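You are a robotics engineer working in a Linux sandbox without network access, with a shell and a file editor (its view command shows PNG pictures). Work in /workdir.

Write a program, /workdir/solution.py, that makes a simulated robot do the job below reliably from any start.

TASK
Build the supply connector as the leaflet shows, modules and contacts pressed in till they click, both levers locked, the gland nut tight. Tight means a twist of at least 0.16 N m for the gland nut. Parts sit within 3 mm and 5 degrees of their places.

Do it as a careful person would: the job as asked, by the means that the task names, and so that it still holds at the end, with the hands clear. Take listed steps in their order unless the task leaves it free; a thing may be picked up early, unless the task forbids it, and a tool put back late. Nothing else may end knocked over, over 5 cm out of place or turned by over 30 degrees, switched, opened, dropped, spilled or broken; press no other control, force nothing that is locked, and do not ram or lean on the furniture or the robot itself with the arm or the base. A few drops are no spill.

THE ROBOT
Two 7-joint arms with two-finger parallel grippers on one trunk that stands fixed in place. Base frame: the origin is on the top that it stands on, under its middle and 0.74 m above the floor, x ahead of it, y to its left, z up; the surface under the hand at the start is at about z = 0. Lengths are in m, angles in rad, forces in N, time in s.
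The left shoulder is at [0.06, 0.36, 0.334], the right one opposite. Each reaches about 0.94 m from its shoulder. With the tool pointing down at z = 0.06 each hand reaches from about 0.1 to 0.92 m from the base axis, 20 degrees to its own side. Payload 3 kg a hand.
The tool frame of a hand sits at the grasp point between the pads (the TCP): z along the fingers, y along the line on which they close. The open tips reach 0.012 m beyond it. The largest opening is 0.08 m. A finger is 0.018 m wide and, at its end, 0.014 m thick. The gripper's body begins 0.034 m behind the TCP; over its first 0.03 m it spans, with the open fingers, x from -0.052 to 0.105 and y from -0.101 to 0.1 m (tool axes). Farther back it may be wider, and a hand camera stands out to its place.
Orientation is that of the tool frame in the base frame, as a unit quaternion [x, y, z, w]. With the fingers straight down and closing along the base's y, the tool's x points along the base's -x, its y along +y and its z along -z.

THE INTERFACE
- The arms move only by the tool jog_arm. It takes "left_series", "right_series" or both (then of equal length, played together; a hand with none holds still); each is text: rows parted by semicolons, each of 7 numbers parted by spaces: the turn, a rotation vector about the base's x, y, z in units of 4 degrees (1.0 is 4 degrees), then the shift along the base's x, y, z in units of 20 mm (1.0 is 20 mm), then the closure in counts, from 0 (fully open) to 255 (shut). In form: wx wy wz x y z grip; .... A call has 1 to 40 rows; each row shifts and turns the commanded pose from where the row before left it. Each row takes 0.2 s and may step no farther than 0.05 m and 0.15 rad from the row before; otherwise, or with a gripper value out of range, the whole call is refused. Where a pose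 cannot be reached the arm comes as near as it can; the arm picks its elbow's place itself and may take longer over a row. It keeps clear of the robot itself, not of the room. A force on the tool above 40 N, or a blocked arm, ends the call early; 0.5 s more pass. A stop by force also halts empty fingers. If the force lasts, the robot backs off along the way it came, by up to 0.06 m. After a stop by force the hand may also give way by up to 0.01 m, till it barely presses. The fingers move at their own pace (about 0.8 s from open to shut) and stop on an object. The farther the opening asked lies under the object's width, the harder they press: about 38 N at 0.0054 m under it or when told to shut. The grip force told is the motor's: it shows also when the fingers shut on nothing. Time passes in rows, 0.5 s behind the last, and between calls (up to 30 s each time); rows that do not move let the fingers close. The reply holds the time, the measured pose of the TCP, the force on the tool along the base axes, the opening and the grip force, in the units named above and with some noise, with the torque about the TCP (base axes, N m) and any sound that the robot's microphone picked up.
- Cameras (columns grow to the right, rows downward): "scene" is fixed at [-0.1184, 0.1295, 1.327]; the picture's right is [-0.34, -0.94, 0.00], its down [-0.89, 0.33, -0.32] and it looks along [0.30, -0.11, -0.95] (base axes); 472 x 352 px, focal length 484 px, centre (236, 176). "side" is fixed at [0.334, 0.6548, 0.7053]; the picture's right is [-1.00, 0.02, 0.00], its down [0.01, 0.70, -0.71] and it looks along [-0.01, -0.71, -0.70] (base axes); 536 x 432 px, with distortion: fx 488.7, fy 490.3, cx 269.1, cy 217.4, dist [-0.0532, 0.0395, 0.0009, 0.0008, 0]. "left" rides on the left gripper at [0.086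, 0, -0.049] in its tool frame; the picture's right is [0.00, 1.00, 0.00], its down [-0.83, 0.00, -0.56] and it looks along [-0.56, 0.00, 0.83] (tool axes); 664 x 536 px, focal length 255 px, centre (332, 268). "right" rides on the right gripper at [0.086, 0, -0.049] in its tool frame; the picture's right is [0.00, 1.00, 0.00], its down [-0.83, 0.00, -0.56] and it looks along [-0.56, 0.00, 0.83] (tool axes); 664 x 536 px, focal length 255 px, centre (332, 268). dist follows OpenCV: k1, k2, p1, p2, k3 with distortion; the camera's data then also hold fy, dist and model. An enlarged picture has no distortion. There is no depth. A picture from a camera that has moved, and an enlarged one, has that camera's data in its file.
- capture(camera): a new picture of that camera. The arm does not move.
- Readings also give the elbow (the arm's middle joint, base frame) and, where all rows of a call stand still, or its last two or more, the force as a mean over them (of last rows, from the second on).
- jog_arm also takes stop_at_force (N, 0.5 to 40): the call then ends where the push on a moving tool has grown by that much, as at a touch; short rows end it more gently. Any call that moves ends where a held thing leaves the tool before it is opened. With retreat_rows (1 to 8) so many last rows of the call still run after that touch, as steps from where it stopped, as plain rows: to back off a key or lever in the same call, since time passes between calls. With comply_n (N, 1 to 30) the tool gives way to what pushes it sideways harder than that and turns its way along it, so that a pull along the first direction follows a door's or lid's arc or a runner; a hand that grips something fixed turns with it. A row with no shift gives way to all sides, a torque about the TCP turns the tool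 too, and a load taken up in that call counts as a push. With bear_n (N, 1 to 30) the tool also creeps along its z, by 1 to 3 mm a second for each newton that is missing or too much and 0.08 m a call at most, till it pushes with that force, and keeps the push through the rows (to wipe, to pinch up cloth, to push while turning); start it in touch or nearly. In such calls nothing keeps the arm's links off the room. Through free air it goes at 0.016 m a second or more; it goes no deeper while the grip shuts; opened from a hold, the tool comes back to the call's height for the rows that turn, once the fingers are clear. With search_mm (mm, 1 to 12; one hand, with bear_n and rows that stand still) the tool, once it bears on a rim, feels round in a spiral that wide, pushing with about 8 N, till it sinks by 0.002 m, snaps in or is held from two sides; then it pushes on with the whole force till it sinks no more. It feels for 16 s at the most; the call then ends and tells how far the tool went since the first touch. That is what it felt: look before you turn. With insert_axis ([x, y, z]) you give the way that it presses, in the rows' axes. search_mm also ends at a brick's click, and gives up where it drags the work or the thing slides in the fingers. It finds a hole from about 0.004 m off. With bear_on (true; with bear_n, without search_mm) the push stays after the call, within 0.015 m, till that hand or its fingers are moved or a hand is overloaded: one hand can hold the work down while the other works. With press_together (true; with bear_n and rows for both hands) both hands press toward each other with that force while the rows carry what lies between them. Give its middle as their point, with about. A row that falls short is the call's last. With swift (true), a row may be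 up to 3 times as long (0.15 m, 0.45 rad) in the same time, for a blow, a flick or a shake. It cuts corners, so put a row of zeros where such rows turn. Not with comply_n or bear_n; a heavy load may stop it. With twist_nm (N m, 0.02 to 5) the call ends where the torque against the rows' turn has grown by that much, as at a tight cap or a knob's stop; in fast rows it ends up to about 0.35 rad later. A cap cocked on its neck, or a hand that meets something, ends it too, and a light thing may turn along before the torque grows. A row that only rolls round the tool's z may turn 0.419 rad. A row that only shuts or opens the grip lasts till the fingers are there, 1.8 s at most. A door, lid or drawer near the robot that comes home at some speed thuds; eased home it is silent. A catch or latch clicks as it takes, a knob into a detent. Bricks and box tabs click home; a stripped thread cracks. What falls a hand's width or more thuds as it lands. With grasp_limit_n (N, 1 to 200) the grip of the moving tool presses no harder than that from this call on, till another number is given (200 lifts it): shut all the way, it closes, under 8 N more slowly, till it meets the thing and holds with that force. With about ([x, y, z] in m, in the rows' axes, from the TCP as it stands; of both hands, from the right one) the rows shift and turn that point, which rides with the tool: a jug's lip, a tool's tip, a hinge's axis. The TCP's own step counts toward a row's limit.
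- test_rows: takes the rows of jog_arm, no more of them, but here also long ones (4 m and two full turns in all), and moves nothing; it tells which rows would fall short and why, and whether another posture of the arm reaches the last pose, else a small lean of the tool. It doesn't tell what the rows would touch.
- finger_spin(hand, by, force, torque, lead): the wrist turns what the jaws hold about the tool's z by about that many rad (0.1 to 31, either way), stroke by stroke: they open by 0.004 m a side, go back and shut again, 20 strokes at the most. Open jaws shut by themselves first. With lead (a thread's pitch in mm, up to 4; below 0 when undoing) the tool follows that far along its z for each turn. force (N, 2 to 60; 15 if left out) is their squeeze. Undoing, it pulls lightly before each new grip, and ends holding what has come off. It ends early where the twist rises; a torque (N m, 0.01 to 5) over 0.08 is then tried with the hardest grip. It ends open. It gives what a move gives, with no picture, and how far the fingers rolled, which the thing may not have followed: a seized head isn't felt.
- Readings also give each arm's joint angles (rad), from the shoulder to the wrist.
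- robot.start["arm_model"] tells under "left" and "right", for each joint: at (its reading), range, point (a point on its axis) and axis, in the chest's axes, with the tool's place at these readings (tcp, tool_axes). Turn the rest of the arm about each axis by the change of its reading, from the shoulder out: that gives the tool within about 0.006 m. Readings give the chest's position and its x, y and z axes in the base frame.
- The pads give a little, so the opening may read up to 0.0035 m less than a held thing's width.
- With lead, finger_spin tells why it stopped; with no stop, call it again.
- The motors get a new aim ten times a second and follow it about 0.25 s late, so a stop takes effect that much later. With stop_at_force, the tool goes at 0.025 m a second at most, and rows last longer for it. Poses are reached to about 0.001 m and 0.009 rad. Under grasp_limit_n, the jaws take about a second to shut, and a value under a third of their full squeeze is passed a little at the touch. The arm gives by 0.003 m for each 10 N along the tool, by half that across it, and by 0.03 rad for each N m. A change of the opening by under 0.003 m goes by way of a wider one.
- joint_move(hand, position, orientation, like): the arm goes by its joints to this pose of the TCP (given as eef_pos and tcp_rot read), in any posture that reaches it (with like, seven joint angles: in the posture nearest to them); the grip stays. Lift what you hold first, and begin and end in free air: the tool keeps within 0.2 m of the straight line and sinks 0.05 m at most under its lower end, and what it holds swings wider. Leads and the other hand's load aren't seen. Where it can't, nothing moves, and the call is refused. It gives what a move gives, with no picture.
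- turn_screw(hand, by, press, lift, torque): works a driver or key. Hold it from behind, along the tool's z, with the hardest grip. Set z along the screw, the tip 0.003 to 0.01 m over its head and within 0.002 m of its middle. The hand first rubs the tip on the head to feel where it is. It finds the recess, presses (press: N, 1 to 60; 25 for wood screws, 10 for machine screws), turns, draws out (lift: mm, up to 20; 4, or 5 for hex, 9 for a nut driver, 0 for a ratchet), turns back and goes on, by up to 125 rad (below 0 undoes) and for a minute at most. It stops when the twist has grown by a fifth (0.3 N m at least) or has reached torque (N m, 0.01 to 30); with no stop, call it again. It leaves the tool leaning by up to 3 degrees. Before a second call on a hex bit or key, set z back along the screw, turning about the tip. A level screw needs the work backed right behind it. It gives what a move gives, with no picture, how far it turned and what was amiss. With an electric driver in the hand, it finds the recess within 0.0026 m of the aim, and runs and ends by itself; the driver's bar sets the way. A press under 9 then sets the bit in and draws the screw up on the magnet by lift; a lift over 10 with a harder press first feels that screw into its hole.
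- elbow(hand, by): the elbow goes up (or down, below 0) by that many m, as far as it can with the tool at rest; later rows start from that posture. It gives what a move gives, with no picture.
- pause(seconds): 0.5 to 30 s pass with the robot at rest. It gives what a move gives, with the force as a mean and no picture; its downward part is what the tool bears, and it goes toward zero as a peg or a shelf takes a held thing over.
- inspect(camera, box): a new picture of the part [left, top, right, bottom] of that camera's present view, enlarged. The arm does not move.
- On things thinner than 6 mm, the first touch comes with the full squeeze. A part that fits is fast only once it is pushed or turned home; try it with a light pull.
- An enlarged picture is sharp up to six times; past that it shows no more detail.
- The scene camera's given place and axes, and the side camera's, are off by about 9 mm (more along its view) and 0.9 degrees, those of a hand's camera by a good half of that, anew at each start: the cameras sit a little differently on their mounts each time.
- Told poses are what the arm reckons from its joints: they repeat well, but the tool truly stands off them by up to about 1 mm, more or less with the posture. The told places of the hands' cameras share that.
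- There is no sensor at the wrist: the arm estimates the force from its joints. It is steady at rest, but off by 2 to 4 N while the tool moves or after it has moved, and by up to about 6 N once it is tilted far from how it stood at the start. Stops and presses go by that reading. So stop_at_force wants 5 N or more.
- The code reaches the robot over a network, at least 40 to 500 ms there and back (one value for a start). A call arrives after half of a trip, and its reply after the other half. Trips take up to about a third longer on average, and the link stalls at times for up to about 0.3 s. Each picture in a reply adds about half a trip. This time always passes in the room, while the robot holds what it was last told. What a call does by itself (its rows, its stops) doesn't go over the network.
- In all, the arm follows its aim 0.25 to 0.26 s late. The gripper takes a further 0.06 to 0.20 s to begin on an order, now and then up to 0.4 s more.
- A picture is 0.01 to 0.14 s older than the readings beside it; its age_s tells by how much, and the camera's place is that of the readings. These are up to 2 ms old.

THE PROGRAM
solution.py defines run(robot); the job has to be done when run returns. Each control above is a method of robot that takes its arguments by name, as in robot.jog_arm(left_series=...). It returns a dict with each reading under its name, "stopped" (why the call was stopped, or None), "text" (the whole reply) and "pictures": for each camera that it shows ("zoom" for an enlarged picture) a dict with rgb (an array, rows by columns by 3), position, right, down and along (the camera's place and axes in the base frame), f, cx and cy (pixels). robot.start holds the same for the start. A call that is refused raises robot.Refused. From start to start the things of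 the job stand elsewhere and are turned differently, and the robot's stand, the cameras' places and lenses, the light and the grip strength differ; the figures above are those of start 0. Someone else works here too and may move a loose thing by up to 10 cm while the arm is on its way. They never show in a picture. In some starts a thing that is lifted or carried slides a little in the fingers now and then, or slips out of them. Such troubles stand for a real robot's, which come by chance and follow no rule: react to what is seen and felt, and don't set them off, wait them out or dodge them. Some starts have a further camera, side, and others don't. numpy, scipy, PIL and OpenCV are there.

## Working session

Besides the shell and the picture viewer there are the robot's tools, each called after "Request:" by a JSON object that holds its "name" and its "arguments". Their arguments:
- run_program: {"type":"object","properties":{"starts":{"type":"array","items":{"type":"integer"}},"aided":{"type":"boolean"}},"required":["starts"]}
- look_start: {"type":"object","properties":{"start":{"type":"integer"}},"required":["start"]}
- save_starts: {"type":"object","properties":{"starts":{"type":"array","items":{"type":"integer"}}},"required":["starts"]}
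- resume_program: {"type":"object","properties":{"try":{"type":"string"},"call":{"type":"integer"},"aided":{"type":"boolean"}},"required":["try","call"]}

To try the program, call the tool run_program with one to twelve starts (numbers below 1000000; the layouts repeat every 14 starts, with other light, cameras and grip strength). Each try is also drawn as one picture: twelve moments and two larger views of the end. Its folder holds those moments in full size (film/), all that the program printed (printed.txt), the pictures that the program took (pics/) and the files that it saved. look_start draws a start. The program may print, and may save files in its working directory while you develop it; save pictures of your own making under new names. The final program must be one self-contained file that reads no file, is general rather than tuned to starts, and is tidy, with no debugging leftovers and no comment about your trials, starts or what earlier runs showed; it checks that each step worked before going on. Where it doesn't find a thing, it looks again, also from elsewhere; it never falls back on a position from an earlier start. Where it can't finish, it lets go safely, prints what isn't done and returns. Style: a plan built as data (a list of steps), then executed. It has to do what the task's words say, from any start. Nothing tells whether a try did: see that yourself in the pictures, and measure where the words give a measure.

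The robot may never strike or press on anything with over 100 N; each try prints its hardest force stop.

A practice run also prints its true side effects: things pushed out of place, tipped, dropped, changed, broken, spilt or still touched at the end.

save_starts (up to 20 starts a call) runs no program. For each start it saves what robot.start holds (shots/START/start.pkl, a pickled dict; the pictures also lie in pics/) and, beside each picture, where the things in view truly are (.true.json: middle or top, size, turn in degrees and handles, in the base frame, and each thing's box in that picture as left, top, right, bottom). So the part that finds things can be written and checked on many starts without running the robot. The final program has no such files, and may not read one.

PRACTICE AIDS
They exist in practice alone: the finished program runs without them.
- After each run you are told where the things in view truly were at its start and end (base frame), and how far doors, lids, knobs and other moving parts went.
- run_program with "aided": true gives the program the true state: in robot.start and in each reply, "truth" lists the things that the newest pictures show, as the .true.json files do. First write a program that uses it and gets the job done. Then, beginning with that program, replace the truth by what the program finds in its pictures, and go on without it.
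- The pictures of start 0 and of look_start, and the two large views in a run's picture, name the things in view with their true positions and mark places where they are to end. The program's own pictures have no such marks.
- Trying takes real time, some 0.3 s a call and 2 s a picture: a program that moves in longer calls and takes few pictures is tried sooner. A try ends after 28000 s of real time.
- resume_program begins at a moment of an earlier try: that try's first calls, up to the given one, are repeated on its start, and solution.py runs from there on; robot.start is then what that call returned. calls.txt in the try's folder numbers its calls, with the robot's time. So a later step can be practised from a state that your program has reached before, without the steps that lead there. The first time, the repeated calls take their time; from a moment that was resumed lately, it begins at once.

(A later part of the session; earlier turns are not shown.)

```bash
cd /workdir && cat src/e_paths.py src/f_cell.py
```

```text
# ------------------------------------------------------------------- paths

JOINT_WEIGHT = np.array([1.0, 1.0, 0.8, 1.0, 0.5, 0.5, 0.3])
ROOMY = 0.03


def sphere_gap(a, radii_a, b, radii_b):
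    """Smallest gap between two sets of spheres, for each of a number of postures."""
    squares = (a ** 2).sum(-1)[..., None] + (b ** 2).sum(-1)[..., None, :] - 2 * a @ np.swapaxes(b, -1, -2)
    return (np.sqrt(np.maximum(squares, 0)) - radii_a[:, None] - radii_b).min((-1, -2))


class Space:
    """What one arm has to keep clear of. A slack is the room left beyond the safety margin, up to ROOMY."""

    def __init__(self, hand, things, other_arm, opening, load=None):
        self.hand, self.other_arm, self.opening = hand, other_arm, opening
        self.things = things
        self.load = np.zeros((0, 4)) if load is None else load

    def solid_slack(self, solids, centres, radii, margin):
        return (solids.distance(centres, radii.max(initial=0) + margin + ROOMY) - radii - margin).min(-1, initial=ROOMY)

    def tool_slack(self, p, R, opening=None):
        fingers = finger_spheres(self.opening if opening is None else opening)
        return np.minimum.reduce([
            self.solid_slack(solids, carried(spheres, p, R), spheres[:, 3], margin) for solids, spheres, margin in (
                (self.things, HAND_SPHERES, 3 * MM), (self.things, np.r_[fingers, self.load], 0.7 * MM),
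                (FEET, HAND_SPHERES, 44 * MM), (FEET + STAND, np.r_[HAND_SPHERES, fingers, self.load], 8 * MM))])

    def arm_slack(self, q):
        centres = arm_spheres(link_frames(self.hand, q))
        links, outer, moving = (LINK_OF > 0) & (LINK_OF < 6), (LINK_OF > 1) & (LINK_OF < 6), LINK_OF > 0
        inner, far = LINK_OF < 2, LINK_OF > 4
        return np.minimum.reduce([
            self.solid_slack(self.things, centres[:, links], LINK_RADII[links], 15 * MM),
            self.solid_slack(STAND, centres[:, outer], LINK_RADII[outer], 15 * MM),
            self.solid_slack(FEET, centres[:, outer], LINK_RADII[outer], 40 * MM),
            sphere_gap(centres[:, moving], LINK_RADII[moving], self.other_arm, LINK_RADII) - 40 * MM,
            sphere_gap(centres[:, inner], LINK_RADII[inner], centres[:, far], LINK_RADII[far]) - 25 * MM,
            (joint_room(q) - 0.04) * 0.2])

    def slack(self, q):
        return np.minimum(self.arm_slack(q), self.tool_slack(*tool_frames(self.hand, q)))

    def postures_along(self, poses):
        """Postures at the last of some poses from which straight moves pass through them all, and their slack."""
        q = postures(self.hand, poses[0], 60)
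        slack = np.full(len(q), ROOMY)
        for pose in [poses[0], *stages(poses)]:
            if len(q):
                q, arrived = follow(self.hand, q, pose)
                slack = np.minimum(slack, self.arm_slack(q))
                q, slack = q[arrived & (slack > 0)], slack[arrived & (slack > 0)]
        return q, slack


def between(a, b, share):
    return Pose(a.p + (b.p - a.p) * share, turn(turn_of(b.R @ a.R.T) * share) @ a.R)


def stages(poses, shift=0.04, angle=0.3):
    """Closely spaced poses along straight moves through some poses, without the first."""
    for a, b in zip(poses, poses[1:]):
        count = int(np.ceil(max(np.divide(a.gap(b), (shift, angle)).max(), 1)))
        yield from (between(a, b, (k + 1) / count) for k in range(count))


def travel(a, b):
    return np.linalg.norm((a - b) * JOINT_WEIGHT, axis=-1)


def find_path(space, start, goals, headroom, tries=40):
    """Postures that lead by straight joint moves from the start to one of the goals, or None.

    Trees grow from both ends until they meet. The tool rises at most by the headroom above the higher end.
    """
    ends = np.r_[[start], goals]
    end_slacks = space.slack(ends) - MM
    ceiling = tool_frames(space.hand, ends)[0][:, 2].max() + headroom

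    def free_part(a, b):
        q = np.linspace(a, b, int(np.abs(b - a).max() / 0.03) + 2)
        wanted = np.minimum((end_slacks + 0.025 * travel(q[:, None], ends)).min(1), 0.6 * ROOMY)
        free = (space.slack(q) >= wanted) & (tool_frames(space.hand, q)[0][:, 2] < ceiling)
        return (b, True) if free.all() else (q[max(free.argmin() - 3, 0)], False)

    def shortened(path):
        last = next(k for k in range(len(path) - 1, 0, -1) if k == 1 or free_part(path[0], path[k])[1])
        return [path[last]] + (shortened(path[last:]) if last < len(path) - 1 else [])

    for goal in goals:
        if free_part(start, goal)[1]:
            return [goal]
    trees = [[[start]], [[goal] for goal in goals]]
    random = np.random.default_rng(tries)
    for attempt in range(tries):
        goal = goals[random.integers(len(goals))]
        aim = start + (goal - start) * random.uniform(0.2, 0.8)
        aim = np.clip(aim + random.normal(0, 0.1 + attempt / 120, 7) / JOINT_WEIGHT ** 0.5, JOINT_LOW, JOINT_HIGH)
        if attempt % 3 < 2:
            p, R = tool_frames(space.hand, aim)
            lifted = Pose([*p[:2], min(ceiling - 0.03, random.uniform(0.15, 0.45))], R)
            aim = np.clip(follow(space.hand, aim[None], lifted)[0][0], JOINT_LOW + 0.15, JOINT_HIGH - 0.15)
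        grown = {}
        for side in (attempt % 2, 1 - attempt % 2):
            branch = min(trees[side], key=lambda path: travel(path[-1], aim))
            aim, met = free_part(branch[-1], aim)
            grown[side] = branch + [aim]
            trees[side].append(grown[side])
        if met:
            return shortened(grown[0] + grown[1][-2::-1])
    return None


def gentle_legs(hand, a, b):
    """Splits a joint move until the tool stays close to the straight line of each leg."""
    p = tool_frames(hand, np.linspace(a, b, 11))[0]
    bulge = np.linalg.norm(p - np.linspace(p[0], p[-1], 11), axis=1).max()
    if bulge < 0.06 and p[:, 2].min() > p[[0, -1], 2].min() - 0.02 and np.abs(b - a).max() < 1.6:
        return [b]
    return gentle_legs(hand, a, (a + b) / 2) + gentle_legs(hand, (a + b) / 2, b)


# ---------------------------------------------------- the robot in its cell

WIDEST = 0.08
REST_POSTURE = np.array([0.0, -0.45, 0.0, 1.6, 0.0, 1.0, 0.0])
PAD_MIDDLE = 3.5 * MM
FINGER_TIP = 12.5 * MM
CLEAR_SIGHT = rot(Y, -16 * DEG) @ Z     # from the camera through the part of its picture that the fingers leave free


@dataclass
class Thing:
    name: str
    kind: str
    pose: Pose
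    fitted: bool = False
    squash: float = 1.0     # the share of its width that the fingers leave a soft thing

    @property
    def shape(self):
        shape = SHAPES.get(self.name, SHAPES[self.kind])
        return shape.narrowed(self.squash) if self.squash < 1 else shape

    @property
    def middle(self):
        return self.pose(self.shape.middle)

    def solids(self):
        return self.shape.solids.placed(self.pose)


def finger_solids(opening):
    half = opening / 2 / MM
    solids = block(21, 101, (-130, -34))
    for side in (-1, 1):
        solids += block(9.5, sorted((side * (half + 0.3), side * (half + 15.5))), (-8, 13))
        solids += block(11, sorted((side * (half + 4), side * (half + 26))), (-34, -6))
    return solids


class Cell:
    """The robot, what it has last been told, and what is known of the things around it."""

    def __init__(self, robot):
        self.robot, self.now, self.tools = robot, {}, {}
        self.note(robot.start)
        self.things = {}
        self.lever_angles = {1: 0.0, -1: 0.0}
        self.surveyed = False
        self.mounts = {hand: Pose() for hand in HANDS}
        self.aims = {hand: self.tool(hand) for hand in HANDS}
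        self.openings = {hand: WIDEST for hand in HANDS}
        self.loads = {hand: None for hand in HANDS}     # a thing and its pose in the tool's axes

    # readings

    def note(self, reply):
        self.now = {**self.now, "stopped": None, **reply}
        for hand in HANDS:
            if f"{hand}_eef_pos" in reply:
                self.tools[hand] = Pose(reply[f"{hand}_eef_pos"], Rotation.from_quat(reply[f"{hand}_tcp_rot"]).as_matrix())
        return self.now

    def ask(self, control, **arguments):
        return self.note(getattr(self.robot, control)(**arguments))

    def tool(self, hand):
        return self.tools[hand]

    def joints(self, hand):
        return np.array(self.now[f"{hand}_joint angles"])

    def opening(self, hand):
        return self.now[f"{hand}_opening"]

    def force(self, hand):
        return np.array(self.now[f"{hand}_contact_force"])

    # what is where

    @property
    def housing(self):
        return self.things["housing"].pose

    def solids(self, without=()):
        """The things on the bench, but for some and those in the hands."""
        skipped = [*without, *(load[0] for load in self.loads.values() if load)]
        solids = Solids(item for thing in self.things.values() if not any(thing is other for other in skipped)
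                        for item in thing.solids().items)
        if "housing" in self.things:
            for side, angle in self.lever_angles.items():
                solids += lever_solids(side, angle).placed(self.housing)
        return solids

    def room(self):
        """The bench top, the limits of the work place, and room for whatever has not been seen yet."""
        solids = block(2000, 2000, (-500, 0))
        if "housing" in self.things:
            limits = block((520, 1500), 2000, (0, 2000)) + block(2000, (-1500, -585), (0, 2000))
            solids += limits.placed(self.housing)
        if not self.surveyed:
            solids += block((-100, 450), 1000, (0, 90)) + block((450, 1000), 1000, (0, 270))
        return solids

    def space(self, hand, without=(), other_at_rest=False):
        other = HANDS[1 - HANDS.index(hand)]
        other_arm = arm_spheres(link_frames(other, REST_POSTURE if other_at_rest else self.joints(other)))
        load = None
        if self.loads[hand]:
            thing, held = self.loads[hand]
            load = np.c_[held(thing.shape.skin), np.zeros(len(thing.shape.skin))]
        return Space(hand, self.room() + self.solids(without), other_arm, max(self.opening(hand), 0), load)

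    # moves

    def jog(self, hand, poses, speed=0.12, opening=None, rest=0, **options):
        """Straight moves through some poses; returns why the robot stopped short, if it did."""
        if opening is not None:
            self.openings[hand] = opening
        grip = round(255 * (1 - np.clip(self.openings[hand] / WIDEST, 0, 1)))
        path = [self.aims[hand], *stages([self.aims[hand], *poses], 0.2 * speed, min(0.14, 2 * speed))]
        path += path[-1:] * rest
        rows = [" ".join(f"{number:.5f}" for number in (*turn_of(b.R @ a.R.T) / (4 * DEG), *(b.p - a.p) / 0.02))
                + f" {grip}" for a, b in zip(path, path[1:])]
        for first in range(0, len(rows), 40):
            reply = self.ask("jog_arm", **{f"{hand}_series": ";".join(rows[first:first + 40])}, **options)
            self.aims[hand] = path[min(first + 40, len(rows))]
            stopped = reply["stopped"] or ("out of reach" in reply["text"] and "out of reach")
            if stopped or "bear_n" in options:
                self.aims[hand] = self.tool(hand)
            if stopped:
                return stopped
        return None

    def settle(self, hand, pose, speed=0.08, within=0.5 * MM):
        """Goes to a pose in free air and takes out what friction in the joints leaves of the way."""
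        aim = pose
        for _ in range(3):
            stopped = self.jog(hand, [aim], speed, rest=3)
            if stopped:
                raise Trouble(f"the {hand} hand was stopped: {stopped}")
            miss = pose.p - self.tool(hand).p
            if np.linalg.norm(miss[:2]) < within:
                return
            aim = aim.shifted(0.5 * miss)

    def set_fingers(self, hand, opening, **options):
        self.jog(hand, [], opening=opening, rest=1, **options)
        return self.opening(hand)

    def go(self, hand, goals):
        """Takes an arm by its joints to one of some postures (the best first), low and clear of everything."""
        space = self.space(hand)
        for headroom, tries in ((0.06, 30), (0.15, 40), (1.0, 250)):
            path = find_path(space, self.joints(hand), goals[:4], headroom, tries)
            if path:
                break
        else:
            raise Trouble(f"no free way for the {hand} arm")
        for a, b in zip([self.joints(hand), *path], path):
            for q in gentle_legs(hand, a, b):
                self.swing(hand, q)

    def swing(self, hand, q, splits=3):
        """One joint move; where the robot finds no way for it, two shorter ones."""
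        pose = Pose(*tool_frames(hand, q))
        try:
            self.ask("joint_move", hand=hand, position=pose.p.tolist(), like=q.tolist(),
                     orientation=Rotation.from_matrix(pose.R).as_quat().tolist())
        except self.robot.Refused as refusal:
            if not splits:
                raise Trouble(f"the {hand} arm cannot go there: {refusal}") from None
            self.swing(hand, (self.joints(hand) + q) / 2, splits - 1)
            self.swing(hand, q, splits - 1)
        self.aims[hand] = self.tool(hand) if self.now["stopped"] else pose
        if self.now["stopped"]:
            raise Trouble(f"the {hand} arm was stopped: {self.now['stopped']}")

    def rest(self, hand):
        if travel(self.joints(hand), REST_POSTURE) > 0.3:
            self.go(hand, REST_POSTURE[None])

    def take_turn(self, hand):
        """Gets the other arm out of the way."""
        self.rest(HANDS[1 - HANDS.index(hand)])

    def ranked(self, hand, q, slack, start=None):
        """Postures and their costs, the handiest first."""
        cost = travel(q, self.joints(hand) if start is None else start) + 2 * (1 - slack / ROOMY) ** 2
        return q[np.argsort(cost)], np.sort(cost)

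    # pictures

    def blinds(self, hand):
        """The parts of the robot that may stand in a camera's way."""
        blinds = finger_solids(self.opening(hand)).placed(self.tool(hand)) + FEET + STAND
        for side in HANDS:
            centres = arm_spheres(link_frames(side, self.joints(side)))
            blinds += Solids((Pose(centre), np.full(3, radius), True)
                             for centre, radius, link in zip(centres, LINK_RADII, LINK_OF) if link < 5 or side != hand)
        return blinds

    def lens(self, hand):
        """The whole view of a hand's camera as it stands, to reckon with; its picture is not a new one."""
        camera = self.tool(hand) * CAMERA
        place = dict(zip(("right", "down", "along"), camera.R.T), position=camera.p)
        return View({**self.robot.start["pictures"][hand], **place}, self.mounts[hand], self.blinds(hand))

    def look(self, hand, points=None):
        """A new picture from a hand's camera, enlarged so that some points fill it."""
        lens = self.lens(hand)
        if points is None:
            picture = self.ask("capture", camera=hand)["pictures"][hand]
        else:
            pixels = np.clip(lens.project(np.reshape(points, (-1, 3))), 0, lens.size)
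            half = lens.size / 2 * np.clip((np.ptp(pixels, axis=0) / lens.size).max(), 1 / 6, 1)
            middle = np.clip((pixels.min(0) + pixels.max(0)) / 2, half, lens.size - half)
            box = [int(round(side)) for side in (*(middle - half), *(middle + half))]
            picture = self.ask("inspect", camera=hand, box=box)["pictures"]["zoom"]
        view = View(picture, self.mounts[hand], lens.blinds)
        self.tools[hand] = view.told * CAMERA.inv()
        return view

    def go_and_see(self, hand, point, eyes, yaws=np.arange(-120, 121, 40) * DEG):
        """Puts a camera at the handiest of some places, looking past the fingers at a point."""
        self.take_turn(hand)
        space, best = self.space(hand), None
        screens = self.solids() + FEET + STAND
        for eye in eyes:
            if screens.hide((point + unit(eye - point) * 0.035)[None], eye)[0]:
                continue
            for yaw in yaws:
                sight = pointing_down(yaw) @ CLEAR_SIGHT
                R = turn(unit(np.cross(sight, point - eye)) * angle_between(sight, point - eye)) @ pointing_down(yaw)
                tool = Pose(eye - R @ CAMERA.p, R)
                if space.tool_slack(tool.p, tool.R) > 0.012:
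                    q, cost = self.ranked(hand, *space.postures_along([tool]))
                    if len(q) and (best is None or cost[0] < best[0]):
                        best = cost[0], q
        if best is None:
            raise Trouble(f"the {hand} camera cannot get there")
        self.go(hand, best[1])


def eyes_round(point, distance, bearings, slants):
    """Places at a distance from a point, at some bearings and slanting from the vertical (in degrees)."""
    return [point + rot(Z, bearing * DEG) @ rot(Y, slant * DEG) @ Z * distance for bearing in bearings for slant in slants]
```

```bash
cd /workdir && cat src/g_find.py src/g_survey.py src/h_grasps.py src/i_skills.py
```

```text
# ---------------------------------------------------------- finding things

CORNERS = np.array(list(product((-1, 1), repeat=3)))
UPRIGHT, ON_FACE, ON_SIDE, UPSIDE_DOWN = np.eye(3), rot(X, 90 * DEG), rot(Y, 90 * DEG), rot(Y, 180 * DEG)


def edge_points(view):
    """Rays through the edges of a picture, each with a second ray one pixel along the edge, and their strengths."""
    image = cv2.GaussianBlur(np.log(view.rgb.astype(np.float32) + 40), (0, 0), 1.1)
    dx, dy = (cv2.Sobel(image, cv2.CV_32F, *order) / 8 for order in ((1, 0), (0, 1)))
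    channel = np.hypot(dx, dy).argmax(2)[..., None]
    dx, dy = (np.take_along_axis(change, channel, 2)[..., 0] for change in (dx, dy))
    faint = max(3 * np.median(np.hypot(dx, dy)), 0.008)
    rows, columns = np.nonzero(cv2.Canny(*((change * 20 / faint).astype(np.int16) for change in (dx, dy)), 16, 30,
                                         L2gradient=True))
    pixels, along = np.c_[columns, rows], np.c_[-dy[rows, columns], dx[rows, columns]]
    contrast = (along ** 2).sum(1)
    rays = view.rays(pixels)
    keep = rays[:, 2] < -0.3 * np.linalg.norm(rays, axis=1)
    keep[keep] = ~view.blinds.hide(view.pose.p + rays[keep] * (0.02 - view.pose.p[2]) / rays[keep, 2:], view.pose.p)
    step = along / np.abs(along).max(1, keepdims=True)
    return rays[keep], view.rays(pixels + step)[keep], (contrast / (contrast + (1.5 * faint) ** 2))[keep]


class EdgeMap:
    """For a patch of the bench: how many of some views see a level edge, by height, direction and place."""
    CELL = 1.5 * MM
    LAYER = 2 * MM
    DIRECTIONS = 12
    BORDER = 100    # cells

    def __init__(self, views, low, high):
        self.low = np.array(low) - self.BORDER * self.CELL
        self.size = np.ceil(np.subtract(high, low) / self.CELL).astype(int) + 2 * self.BORDER
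        coarse = np.mgrid[:self.size[0]:6, :self.size[1]:6].transpose(1, 2, 0) + 2.5
        places = np.dstack([self.low + coarse * self.CELL, np.full(coarse.shape[:2], 0.02)]).reshape(-1, 3)
        cover, edges = np.zeros(len(places)), []
        for view in views:
            seen = view.holds(places) & (unit(view.pose.p - places)[:, 2] > 0.3)
            seen[seen] = ~view.blinds.hide(places[seen], view.pose.p)
            cover += seen
            rays, next_rays, strength = edge_points(view)
            slope = rays[:, :2] / rays[:, 2:]
            edges.append(np.c_[np.tile(view.pose.p, (len(rays), 1)), slope, next_rays[:, :2] / next_rays[:, 2:] - slope,
                               strength])
        self.edges = np.concatenate(edges)
        cover = cv2.resize(cover.reshape(coarse.shape[:2]), None, fx=6, fy=6)[:self.size[0], :self.size[1]]
        self.cover = cover.astype(np.float32) + 0.1 * min(len(views), 5)
        self.layers = {}

    def layer(self, number):
        if number not in self.layers:
            eye, slope, step, strength = np.split(self.edges, (3, 5, 7), axis=1)
            drop = number * self.LAYER - eye[:, 2:]
            cells = np.round((eye[:, :2] + slope * drop - self.low) / self.CELL).astype(int)
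            inside = ((cells >= 0) & (cells < self.size)).all(1)
            weight = (strength[:, 0] * np.linalg.norm(step * drop, axis=1) / self.CELL)[inside]
            direction = np.arctan2(step[inside, 1], step[inside, 0]) / np.pi * self.DIRECTIONS
            votes = np.zeros((self.DIRECTIONS, *self.size), np.float32)
            for offset in (-1, 0, 1):
                nearest = np.round(direction).astype(int) + offset
                share = np.clip(1.5 - np.abs(direction - nearest), 0, 1)
                np.add.at(votes, (nearest % self.DIRECTIONS, *cells[inside].T), np.minimum(weight, 1) * share)
            blurred = np.array([cv2.GaussianBlur(plane, (0, 0), 0.7) for plane in votes]) / self.cover
            self.layers[number] = (np.sqrt(np.minimum(1.75 * blurred, 1)) * 255).astype(np.uint8)
        return self.layers[number]

    def scores(self, points, directions, window):
        """How well some pieces of edge, given as from the bench's origin, suit each place in a window of cells."""
        total = np.zeros([side.stop - side.start for side in window], np.uint16)
        corners = np.round(points[:, :2] / self.CELL).astype(int) + [side.start for side in window]
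        for (i, j), height, direction in zip(corners, points[:, 2], directions):
            plane = self.layer(round(height / self.LAYER))[round(direction / np.pi * self.DIRECTIONS) % self.DIRECTIONS]
            total += plane[i:i + total.shape[0], j:j + total.shape[1]]
        return total * np.float32(1 / 255 / len(points))

    def relief(self, solids):
        """The height of some solids at each place of the patch, in layers; -1 outside it."""
        relief = np.zeros(self.size, np.int32)
        hulls = [pose((polygon(1 / MM, 0, 12)[:, :1] + [Z, -Z] if is_round else CORNERS).reshape(-1, 3) * half)
                 for pose, half, is_round in solids.items]
        for hull in sorted(hulls, key=lambda hull: hull[:, 2].max()):
            cells = np.round((hull[:, :2] - self.low) / self.CELL).astype(np.int32)[:, ::-1]
            if hull[:, 2].min() < 0.08:
                cv2.fillConvexPoly(relief, cv2.convexHull(cells.copy()), round(hull[:, 2].max() / self.LAYER))
        return np.pad(relief[self.BORDER:-self.BORDER, self.BORDER:-self.BORDER], self.BORDER, constant_values=-1)

    def candidates(self, shape, attitude, floors, count):
        """The best places for a shape in an attitude, turned about the vertical in any way, with their scores.

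        floors maps each height that it may rest at to the cells where it may.
        """
        best, which, poses = np.zeros(self.size, np.float32), np.zeros(self.size, int), []
        points, directions = seen_from_above(shape, resting(shape, attitude))
        symmetry = shape.symmetry if abs(attitude[2, 2]) > 0.99 else 1
        period = 2 * np.pi / symmetry if symmetry else 0.01
        for height, allowed in floors.items():
            window = ndimage.find_objects(allowed.astype(np.uint8))[0]
            for yaw in np.linspace(0, period, int(np.ceil(period * shape.radius / (3.5 * MM))), endpoint=False):
                scores = self.scores(points @ rot(Z, yaw).T + height * Z, directions + yaw, window) * allowed[window]
                np.copyto(which[window], len(poses), where=scores > best[window])
                np.maximum(best[window], scores, out=best[window])
                poses.append(resting(shape, rot(Z, yaw) @ attitude, height))
        peaks = np.argwhere((best == ndimage.maximum_filter(best, 9)) & (best > 0))
        peaks = peaks[np.argsort(-best[tuple(peaks.T)])[:count]]
        return [(best[i, j], poses[which[i, j]].shifted([*self.low + np.array([i, j]) * self.CELL, 0])) for i, j in peaks]


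def seen_from_above(shape, pose, count=70):
    """Evenly spread points on those edges of a shape that show from above, and the directions of the edges there."""
    lines = pose(shape.lines(pose.inv()(10 * Z)))
    span = lines[:, 1] - lines[:, 0]
    reach = np.cumsum(np.hypot(span[:, 0], span[:, 1]))
    marks = (np.arange(8 * count) + 0.5) * reach[-1] / (8 * count)
    line = np.searchsorted(reach, marks)
    points = lines[line, 1] - span[line] * ((reach[line] - marks) / np.hypot(*span[line, :2].T))[:, None]
    solids = shape.solids.placed(pose)
    hidden = sum(solids.hide(points + unit(eye) * 1.5 * MM, eye) for eye in np.array(list(product((-3, 3), (-3, 3), [10]))))
    shown = np.flatnonzero(hidden < 2)
    shown = shown[np.linspace(0, len(shown) - 1, min(count, int(reach[-1] / (2 * MM)))).astype(int)]
    return points[shown], np.arctan2(span[line[shown], 1], span[line[shown], 0])


def resting(shape, R, height=0.0):
    """The pose of a shape that is turned so, with its middle over the origin and its lowest point at a height."""
    middle = R @ shape.middle
    return Pose([-middle[0], -middle[1], height - (shape.edges @ R[2]).min()], R)


def views_of(views, shape, pose, solids, count=6):
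    """The views that show most of a shape, one from each place."""
    points, ranking = pose(shape.skin[::len(shape.skin) // 20 + 1]), {}
    middle = points.mean(0)
    for view in views:
        seen = view.holds(points, 6)
        if seen.any():
            screens = (solids + view.blinds).near_line(view.pose.p, middle, shape.radius)
            seen &= ~screens.hide(points + unit(view.pose.p - points) * 2 * MM, view.pose.p)
        worth = seen.mean() ** 2 / view.pixel_size(middle)
        place = tuple(np.round(view.pose.p / 0.02))
        if seen.mean() > 0.3 and worth > ranking.get(place, (0,))[0]:
            ranking[place] = worth, view
    return [view for _, view in sorted(ranking.values(), key=lambda entry: -entry[0])[:count]]


# ------------------------------------------------------------------ survey

def calibrate(cell, hand):
    """Finds how a camera sits on its hand from three looks at the housing."""
    housing = cell.things["housing"]
    corners = housing.pose(cuboid(65, 140, (0, 50)))
    point = housing.pose([0, 0, 0.03])
    others = cell.solids([housing])
    views, poses = [], []
    for yaw in np.array([-60, 0, 60]) * (1 if hand == "right" else -1):
        cell.go_and_see(hand, point, eyes_round(point, 0.21, 180 + yaw + np.array([-20, 0, 20]), (20, 30)),
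                        (yaw + np.array([-30, -15, 0, 15, 30])) * DEG)
        view = cell.look(hand, corners)
        ways = freedom(np.eye(3) * 18 * MM, [Z * 2.5 * DEG])
        fit = fit_shape([view], housing.shape, housing.pose, ways, others, 2 * MM, 4)
        fit = fit_shape([view], housing.shape, fit.pose, any_way(3 * MM, 1.5 * DEG), others)
        views.append(view)
        poses.append(fit.pose)
    mount, pose, error = fit_mount(views, poses, np.r_[outline(40, 100, 8)[:, 0], outline(23, 77, 48)[:, 0]])
    print("calib", hand, mount.p * 1e3, turn_of(mount.R) / DEG, show(pose), error * 1e3)
    if error > 1.2 * MM:
        raise Trouble(f"the looks of the {hand} camera at the housing do not agree")
    cell.mounts[hand], housing.pose = mount, pose


# ------------------------------------------------------------------ grasps

HOVER = 0.055
LEANS = np.arange(-180, 180, 15) * DEG
# For each kind: closing line, width, and places for the middle of the pads (mm, part's axes), each with a cost.
GRIPS = {
    "frame": [(X, 38.6, [(0, y, z, abs(y) / 30 + cost) for y in range(-56, 57, 14) for z, cost in ((20, 0), (22, 1))])],
    "module": [(X, 30, [(0, y, z, abs(y) / 5 + abs(z - 27) / 6) for z in (20, 27, 32) for y in (-5.5, 0, 5.5)]),
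               (Y, 18, [(x, 0, z, 2 + abs(x) / 6) for z in (20, 30) for x in (-6, 0, 6)])],
    "contact": [(X, 11, [(0, y, z, abs(y) / 2.5 + abs(z - 28) / 6) for z in (24, 28, 33) for y in (-6, -4, 0, 4, 6)])],
    "gasket": [(X, 57.2, [(0, y, z, abs(y) / 40 + z - 9.5) for y in range(-60, 61, 10) for z in (9.5, 10.5)])],
    "hood": [(X, 55.4, [(0, y, 52, abs(y) / 10) for y in range(-36, 37, 12)])],
    "plug": [(X, 18.8, [(0, y, z, abs(y) / 2.5 + abs(z - 23) / 6) for z in (17, 24) for y in (-5, 0, 5)])],
    "nut": [(X, 34, [(0, y, z, abs(y) / 2 + abs(z - 11.5) / 3) for z in (8, 11.5) for y in (-5, 0, 5)])],
}


@dataclass
class Grasp:
    tool: Pose          # in the part's axes
    width: float
    cost: float


@dataclass
class Move:
    """How a hand takes a part from one pose to another."""
    hand: str
    grasp: Grasp
    start: Pose
    end: Pose
    opening: float
    postures: np.ndarray


def grasps(kind):
    found = []
    for line, width, spots in GRIPS[kind]:
        for (*spot, cost), lean, closing in product(spots, LEANS, (line, -line)):
            along = rot(line, lean) @ -Z
            tool = Pose(np.array(spot) * MM - along * PAD_MIDDLE, np.c_[np.cross(closing, along), closing, along])
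            found.append(Grasp(tool, width * MM, cost + 3 * abs(lean)))
    return found


def twins(shape, pose):
    """The poses in which a shape looks the same."""
    return [pose * Pose(R=rot(Z, angle)) for angle in np.linspace(0, 2 * np.pi, shape.symmetry or 24, endpoint=False)]


def room_for(space, options, poses, play):
    """Slack of the hand for each grasp (rows) on a part at each of some poses, the fingers open by some play."""
    part_p, part_R = np.array([pose.p for pose in poses]), np.array([pose.R for pose in poses])
    p = part_p + np.einsum("kij,nj->nki", part_R, [grasp.tool.p for grasp in options])
    R = part_R @ np.array([grasp.tool.R for grasp in options])[:, None]
    widths = np.array([grasp.width for grasp in options])[:, None]
    slack = np.full(p.shape[:2], -1.0)
    for width in np.unique(widths):
        rows = (widths == width) & (R[..., 2, 2] < -0.4) & (np.abs(R[..., 2, 1]) < 0.4)
        slack[rows] = space.tool_slack(p[rows], R[rows], min(width + play, WIDEST))
    return slack


def plan_move(cell, thing, ends, surcharges):
    """The handiest way to take a thing to one of some poses, each with its surcharge; None if there is none."""
    options, starts = grasps(thing.kind), twins(thing.shape, thing.pose)
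    spaces = {hand: cell.space(hand, [thing], other_at_rest=True) for hand in HANDS}
    plays = np.array([16, 10, 6]) * MM
    taking = np.stack([room_for(spaces["left"], options, starts, play) for play in plays], 2)
    taking = np.where(taking > 0, 0.7 * np.arange(len(plays)) + MM / (taking + MM), np.inf)
    leaving = room_for(spaces["left"], options, ends, 5 * MM)
    leaving = np.where(leaving > 0, surcharges + MM / (leaving + MM), np.inf)
    own = np.array([grasp.cost for grasp in options]) + taking.min((1, 2)) + leaving.min(1)

    def reached(hand, grasp, poses, costs, start):
        """The cheapest of some poses of the part at which an arm can use a grasp."""
        best = np.inf, None, None
        for k in np.argsort(costs)[:24]:
            if costs[k] < best[0] - 0.5:
                tool = poses[k] * grasp.tool
                q, cost = cell.ranked(hand, *spaces[hand].postures_along([tool, tool.shifted(Z * HOVER)]), start)
                if len(q) and costs[k] + 0.5 * cost[0] < best[0]:
                    best = costs[k] + 0.5 * cost[0], k, q
        return best

    best_cost, best = np.inf, None
    for n in np.argsort(own)[:60]:
        for hand in HANDS if own[n] < best_cost - 1.5 else ():
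            grasp = options[n]
            first, start, q = reached(hand, grasp, starts, taking[n].min(1), REST_POSTURE)
            second, end, _ = reached(hand, grasp, ends, leaving[n], q[0]) if first < np.inf else (np.inf, 0, 0)
            if grasp.cost + first + second < best_cost:
                opening = min(grasp.width + plays[taking[n, start].argmin()], WIDEST)
                best_cost, best = grasp.cost + first + second, Move(hand, grasp, starts[start], ends[end], opening, q)
    return best


# ---------------------------------------------------------------- handling

@dataclass
class Fitting:
    """How a kind of part goes in. Heights count from its seat, in mm."""
    clear: float        # where it is free of everything
    mouth: float        # where it first meets its guide
    guided: float       # where it may be let go at the latest
    force: float        # how hard it is pressed home, in N
    clicks: bool = False


FITTINGS = {
    "frame": Fitting(40, 9, 3, 8),
    "module": Fitting(52, 15, 7, 22, True),
    "contact": Fitting(45, 14, 6, 25, True),
    "gasket": Fitting(80, 13, 7, 8),
    "hood": Fitting(75, 7, 0, 10),
    "plug": Fitting(40, 14, 5, 10),
    "nut": Fitting(45, 12, 12, 5),
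}


def box_round(thing, margin, pose=None):
    """Corners of a box that holds a thing with a margin."""
    points = (pose or thing.pose)(thing.shape.skin)
    return (points[:, None] + margin * np.r_[np.eye(3), -np.eye(3)]).reshape(-1, 3)


def look_at_loose(cell, hand, thing):
    """Measures where a thing on the bench stands, from where the hand is."""
    view = cell.look(hand, box_round(thing, 12 * MM))
    others = cell.solids([thing])
    fit = fit_shape([view], thing.shape, thing.pose, on_the_level(6 * MM, 10 * DEG), others, guesses=2)
    print("loose", thing.name, show(fit.pose), "moved", (fit.pose.p - thing.pose.p) * 1e3, fit.share, fit.amount)
    return fit


def look_in_hand(cell, hand):
    """Measures how the held part sits in the fingers."""
    thing, held = cell.loads[hand]
    if thing.kind == "gasket":
        thing.squash = min((cell.opening(hand) + 1.2 * MM) / (57.2 * MM), 1)
    view = cell.look(hand, box_round(thing, 8 * MM, cell.tool(hand) * held))
    tool, others = cell.tool(hand), cell.solids()
    slides = freedom(tool.R.T * np.array([[5], [1], [5]]) * MM, [tool.R[:, 1] * 7 * DEG])
    fit = fit_shape([view], thing.shape, tool * held, slides, others, guesses=2)
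    fit = fit_shape([view], thing.shape, fit.pose, any_way(0.7 * MM, 0.7 * DEG), others, guesses=0)
    now = tool.inv() * fit.pose
    print("held", thing.name, "moved", (now(thing.shape.middle) - held(thing.shape.middle)) * 1e3, turn_of(now.R @ held.R.T) / DEG, fit.share, fit.amount)
    cell.loads[hand] = thing, now


def take(cell, thing, move):
    hand = move.hand
    cell.take_turn(hand)
    cell.set_fingers(hand, move.opening)
    cell.go(hand, move.postures)
    thing.pose = move.start
    thing.pose = look_at_loose(cell, hand, thing).pose
    grip = thing.pose * move.grasp.tool
    cell.settle(hand, grip.shifted(Z * HOVER * 0.7), within=0.6 * MM)
    stopped = cell.jog(hand, [grip], 0.025, stop_at_force=8)
    if stopped:
        raise Trouble(f"the fingers met something on their way to the {thing.name}")
    width = cell.set_fingers(hand, 0)
    print("gripped", width * 1e3, cell.tool(hand).gap(grip))
    cell.loads[hand] = thing, cell.tool(hand).inv() * thing.pose
    cell.jog(hand, [grip.shifted(Z * HOVER)], 0.08)
    look_in_hand(cell, hand)


def carry(cell, hand, end, height):
    """Brings the held part to some height above a pose."""
    thing, held = cell.loads[hand]
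    tool = end * held.inv()
    q, _ = cell.ranked(hand, *cell.space(hand).postures_along([tool, tool.shifted(Z * height)]))
    if not len(q):
        raise Trouble(f"the {hand} arm cannot bring the {thing.name} there")
    cell.go(hand, q)


def look_at_host(cell, hand, host):
    """Measures where the thing stands that the held part goes into."""
    thing, held = cell.loads[hand]
    view = cell.look(hand, box_round(host, 3 * MM))
    others = cell.solids([host]) + thing.shape.solids.placed(cell.tool(hand) * held)
    ways = freedom([X * 2 * MM, Y * 2 * MM, Z * 0.7 * MM], [Z * DEG])
    fit = fit_shape([view], host.shape, host.pose, ways, others)
    print("host", host.name, show(fit.pose), "moved", (fit.pose.p - host.pose.p) * 1e3, fit.share, fit.amount)
    return fit.pose


def nearest_twin(shape, pose, near):
    return min(twins(shape, pose), key=lambda twin: twin.gap(near)[1])


def fit_part(cell, name, host_name, seat):
    thing, host = cell.things[name], cell.things[host_name]
    fitting = FITTINGS[thing.kind]
    lifts = np.unique(np.linspace(0, fitting.guided, 4)) * MM
    ends = [twin.shifted(Z * lift) for twin in twins(thing.shape, host.pose * seat) for lift in lifts]
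    move = plan_move(cell, thing, ends, np.resize(lifts, len(ends)) / (8 * MM))
    print("move", name, move.hand, show(move.grasp.tool), move.grasp.cost, move.opening, show(move.end))
    hand = move.hand
    take(cell, thing, move)
    carry(cell, hand, move.end, fitting.clear * MM)
    lift = move.end.p[2] - (host.pose * seat).p[2]
    seat = Pose(seat.p, host.pose.R.T @ move.end.R)
    for height in (fitting.mouth + 12, fitting.mouth + 3):
        look_in_hand(cell, hand)
        host_pose = look_at_host(cell, hand, host)
        home = host_pose * seat * cell.loads[hand][1].inv()
        cell.settle(hand, home.shifted(Z * height * MM), 0.06)
    stopped = cell.jog(hand, [home.shifted(Z * (lift - 2 * MM))], 0.01, stop_at_force=10)
    print("in", bool(stopped), (cell.tool(hand).p - home.p) * 1e3, cell.force(hand))
    if lift < MM and thing.kind != "nut":
        cell.jog(hand, [], rest=10, bear_n=fitting.force)
        print("bear", (cell.tool(hand).p - home.p) * 1e3, cell.force(hand), short(cell.now))
        look_in_hand(cell, hand)
    cell.aims[hand] = cell.tool(hand)
    cell.set_fingers(hand, move.grasp.width + 6 * MM)
    cell.loads[hand] = None
    thing.pose, thing.fitted = host_pose * seat, True
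    cell.jog(hand, [cell.aims[hand].shifted(Z * 0.06)], 0.08)
    view = cell.look(hand, box_round(thing, 12 * MM))
    fit = fit_shape([view], thing.shape, thing.pose, freedom([X * MM, Y * MM, Z * 8 * MM], [Z * DEG]), cell.solids([thing]), guesses=2)
    print("seated", name, show(fit.pose), (fit.pose.p - thing.pose.p) * 1e3, fit.share)
```

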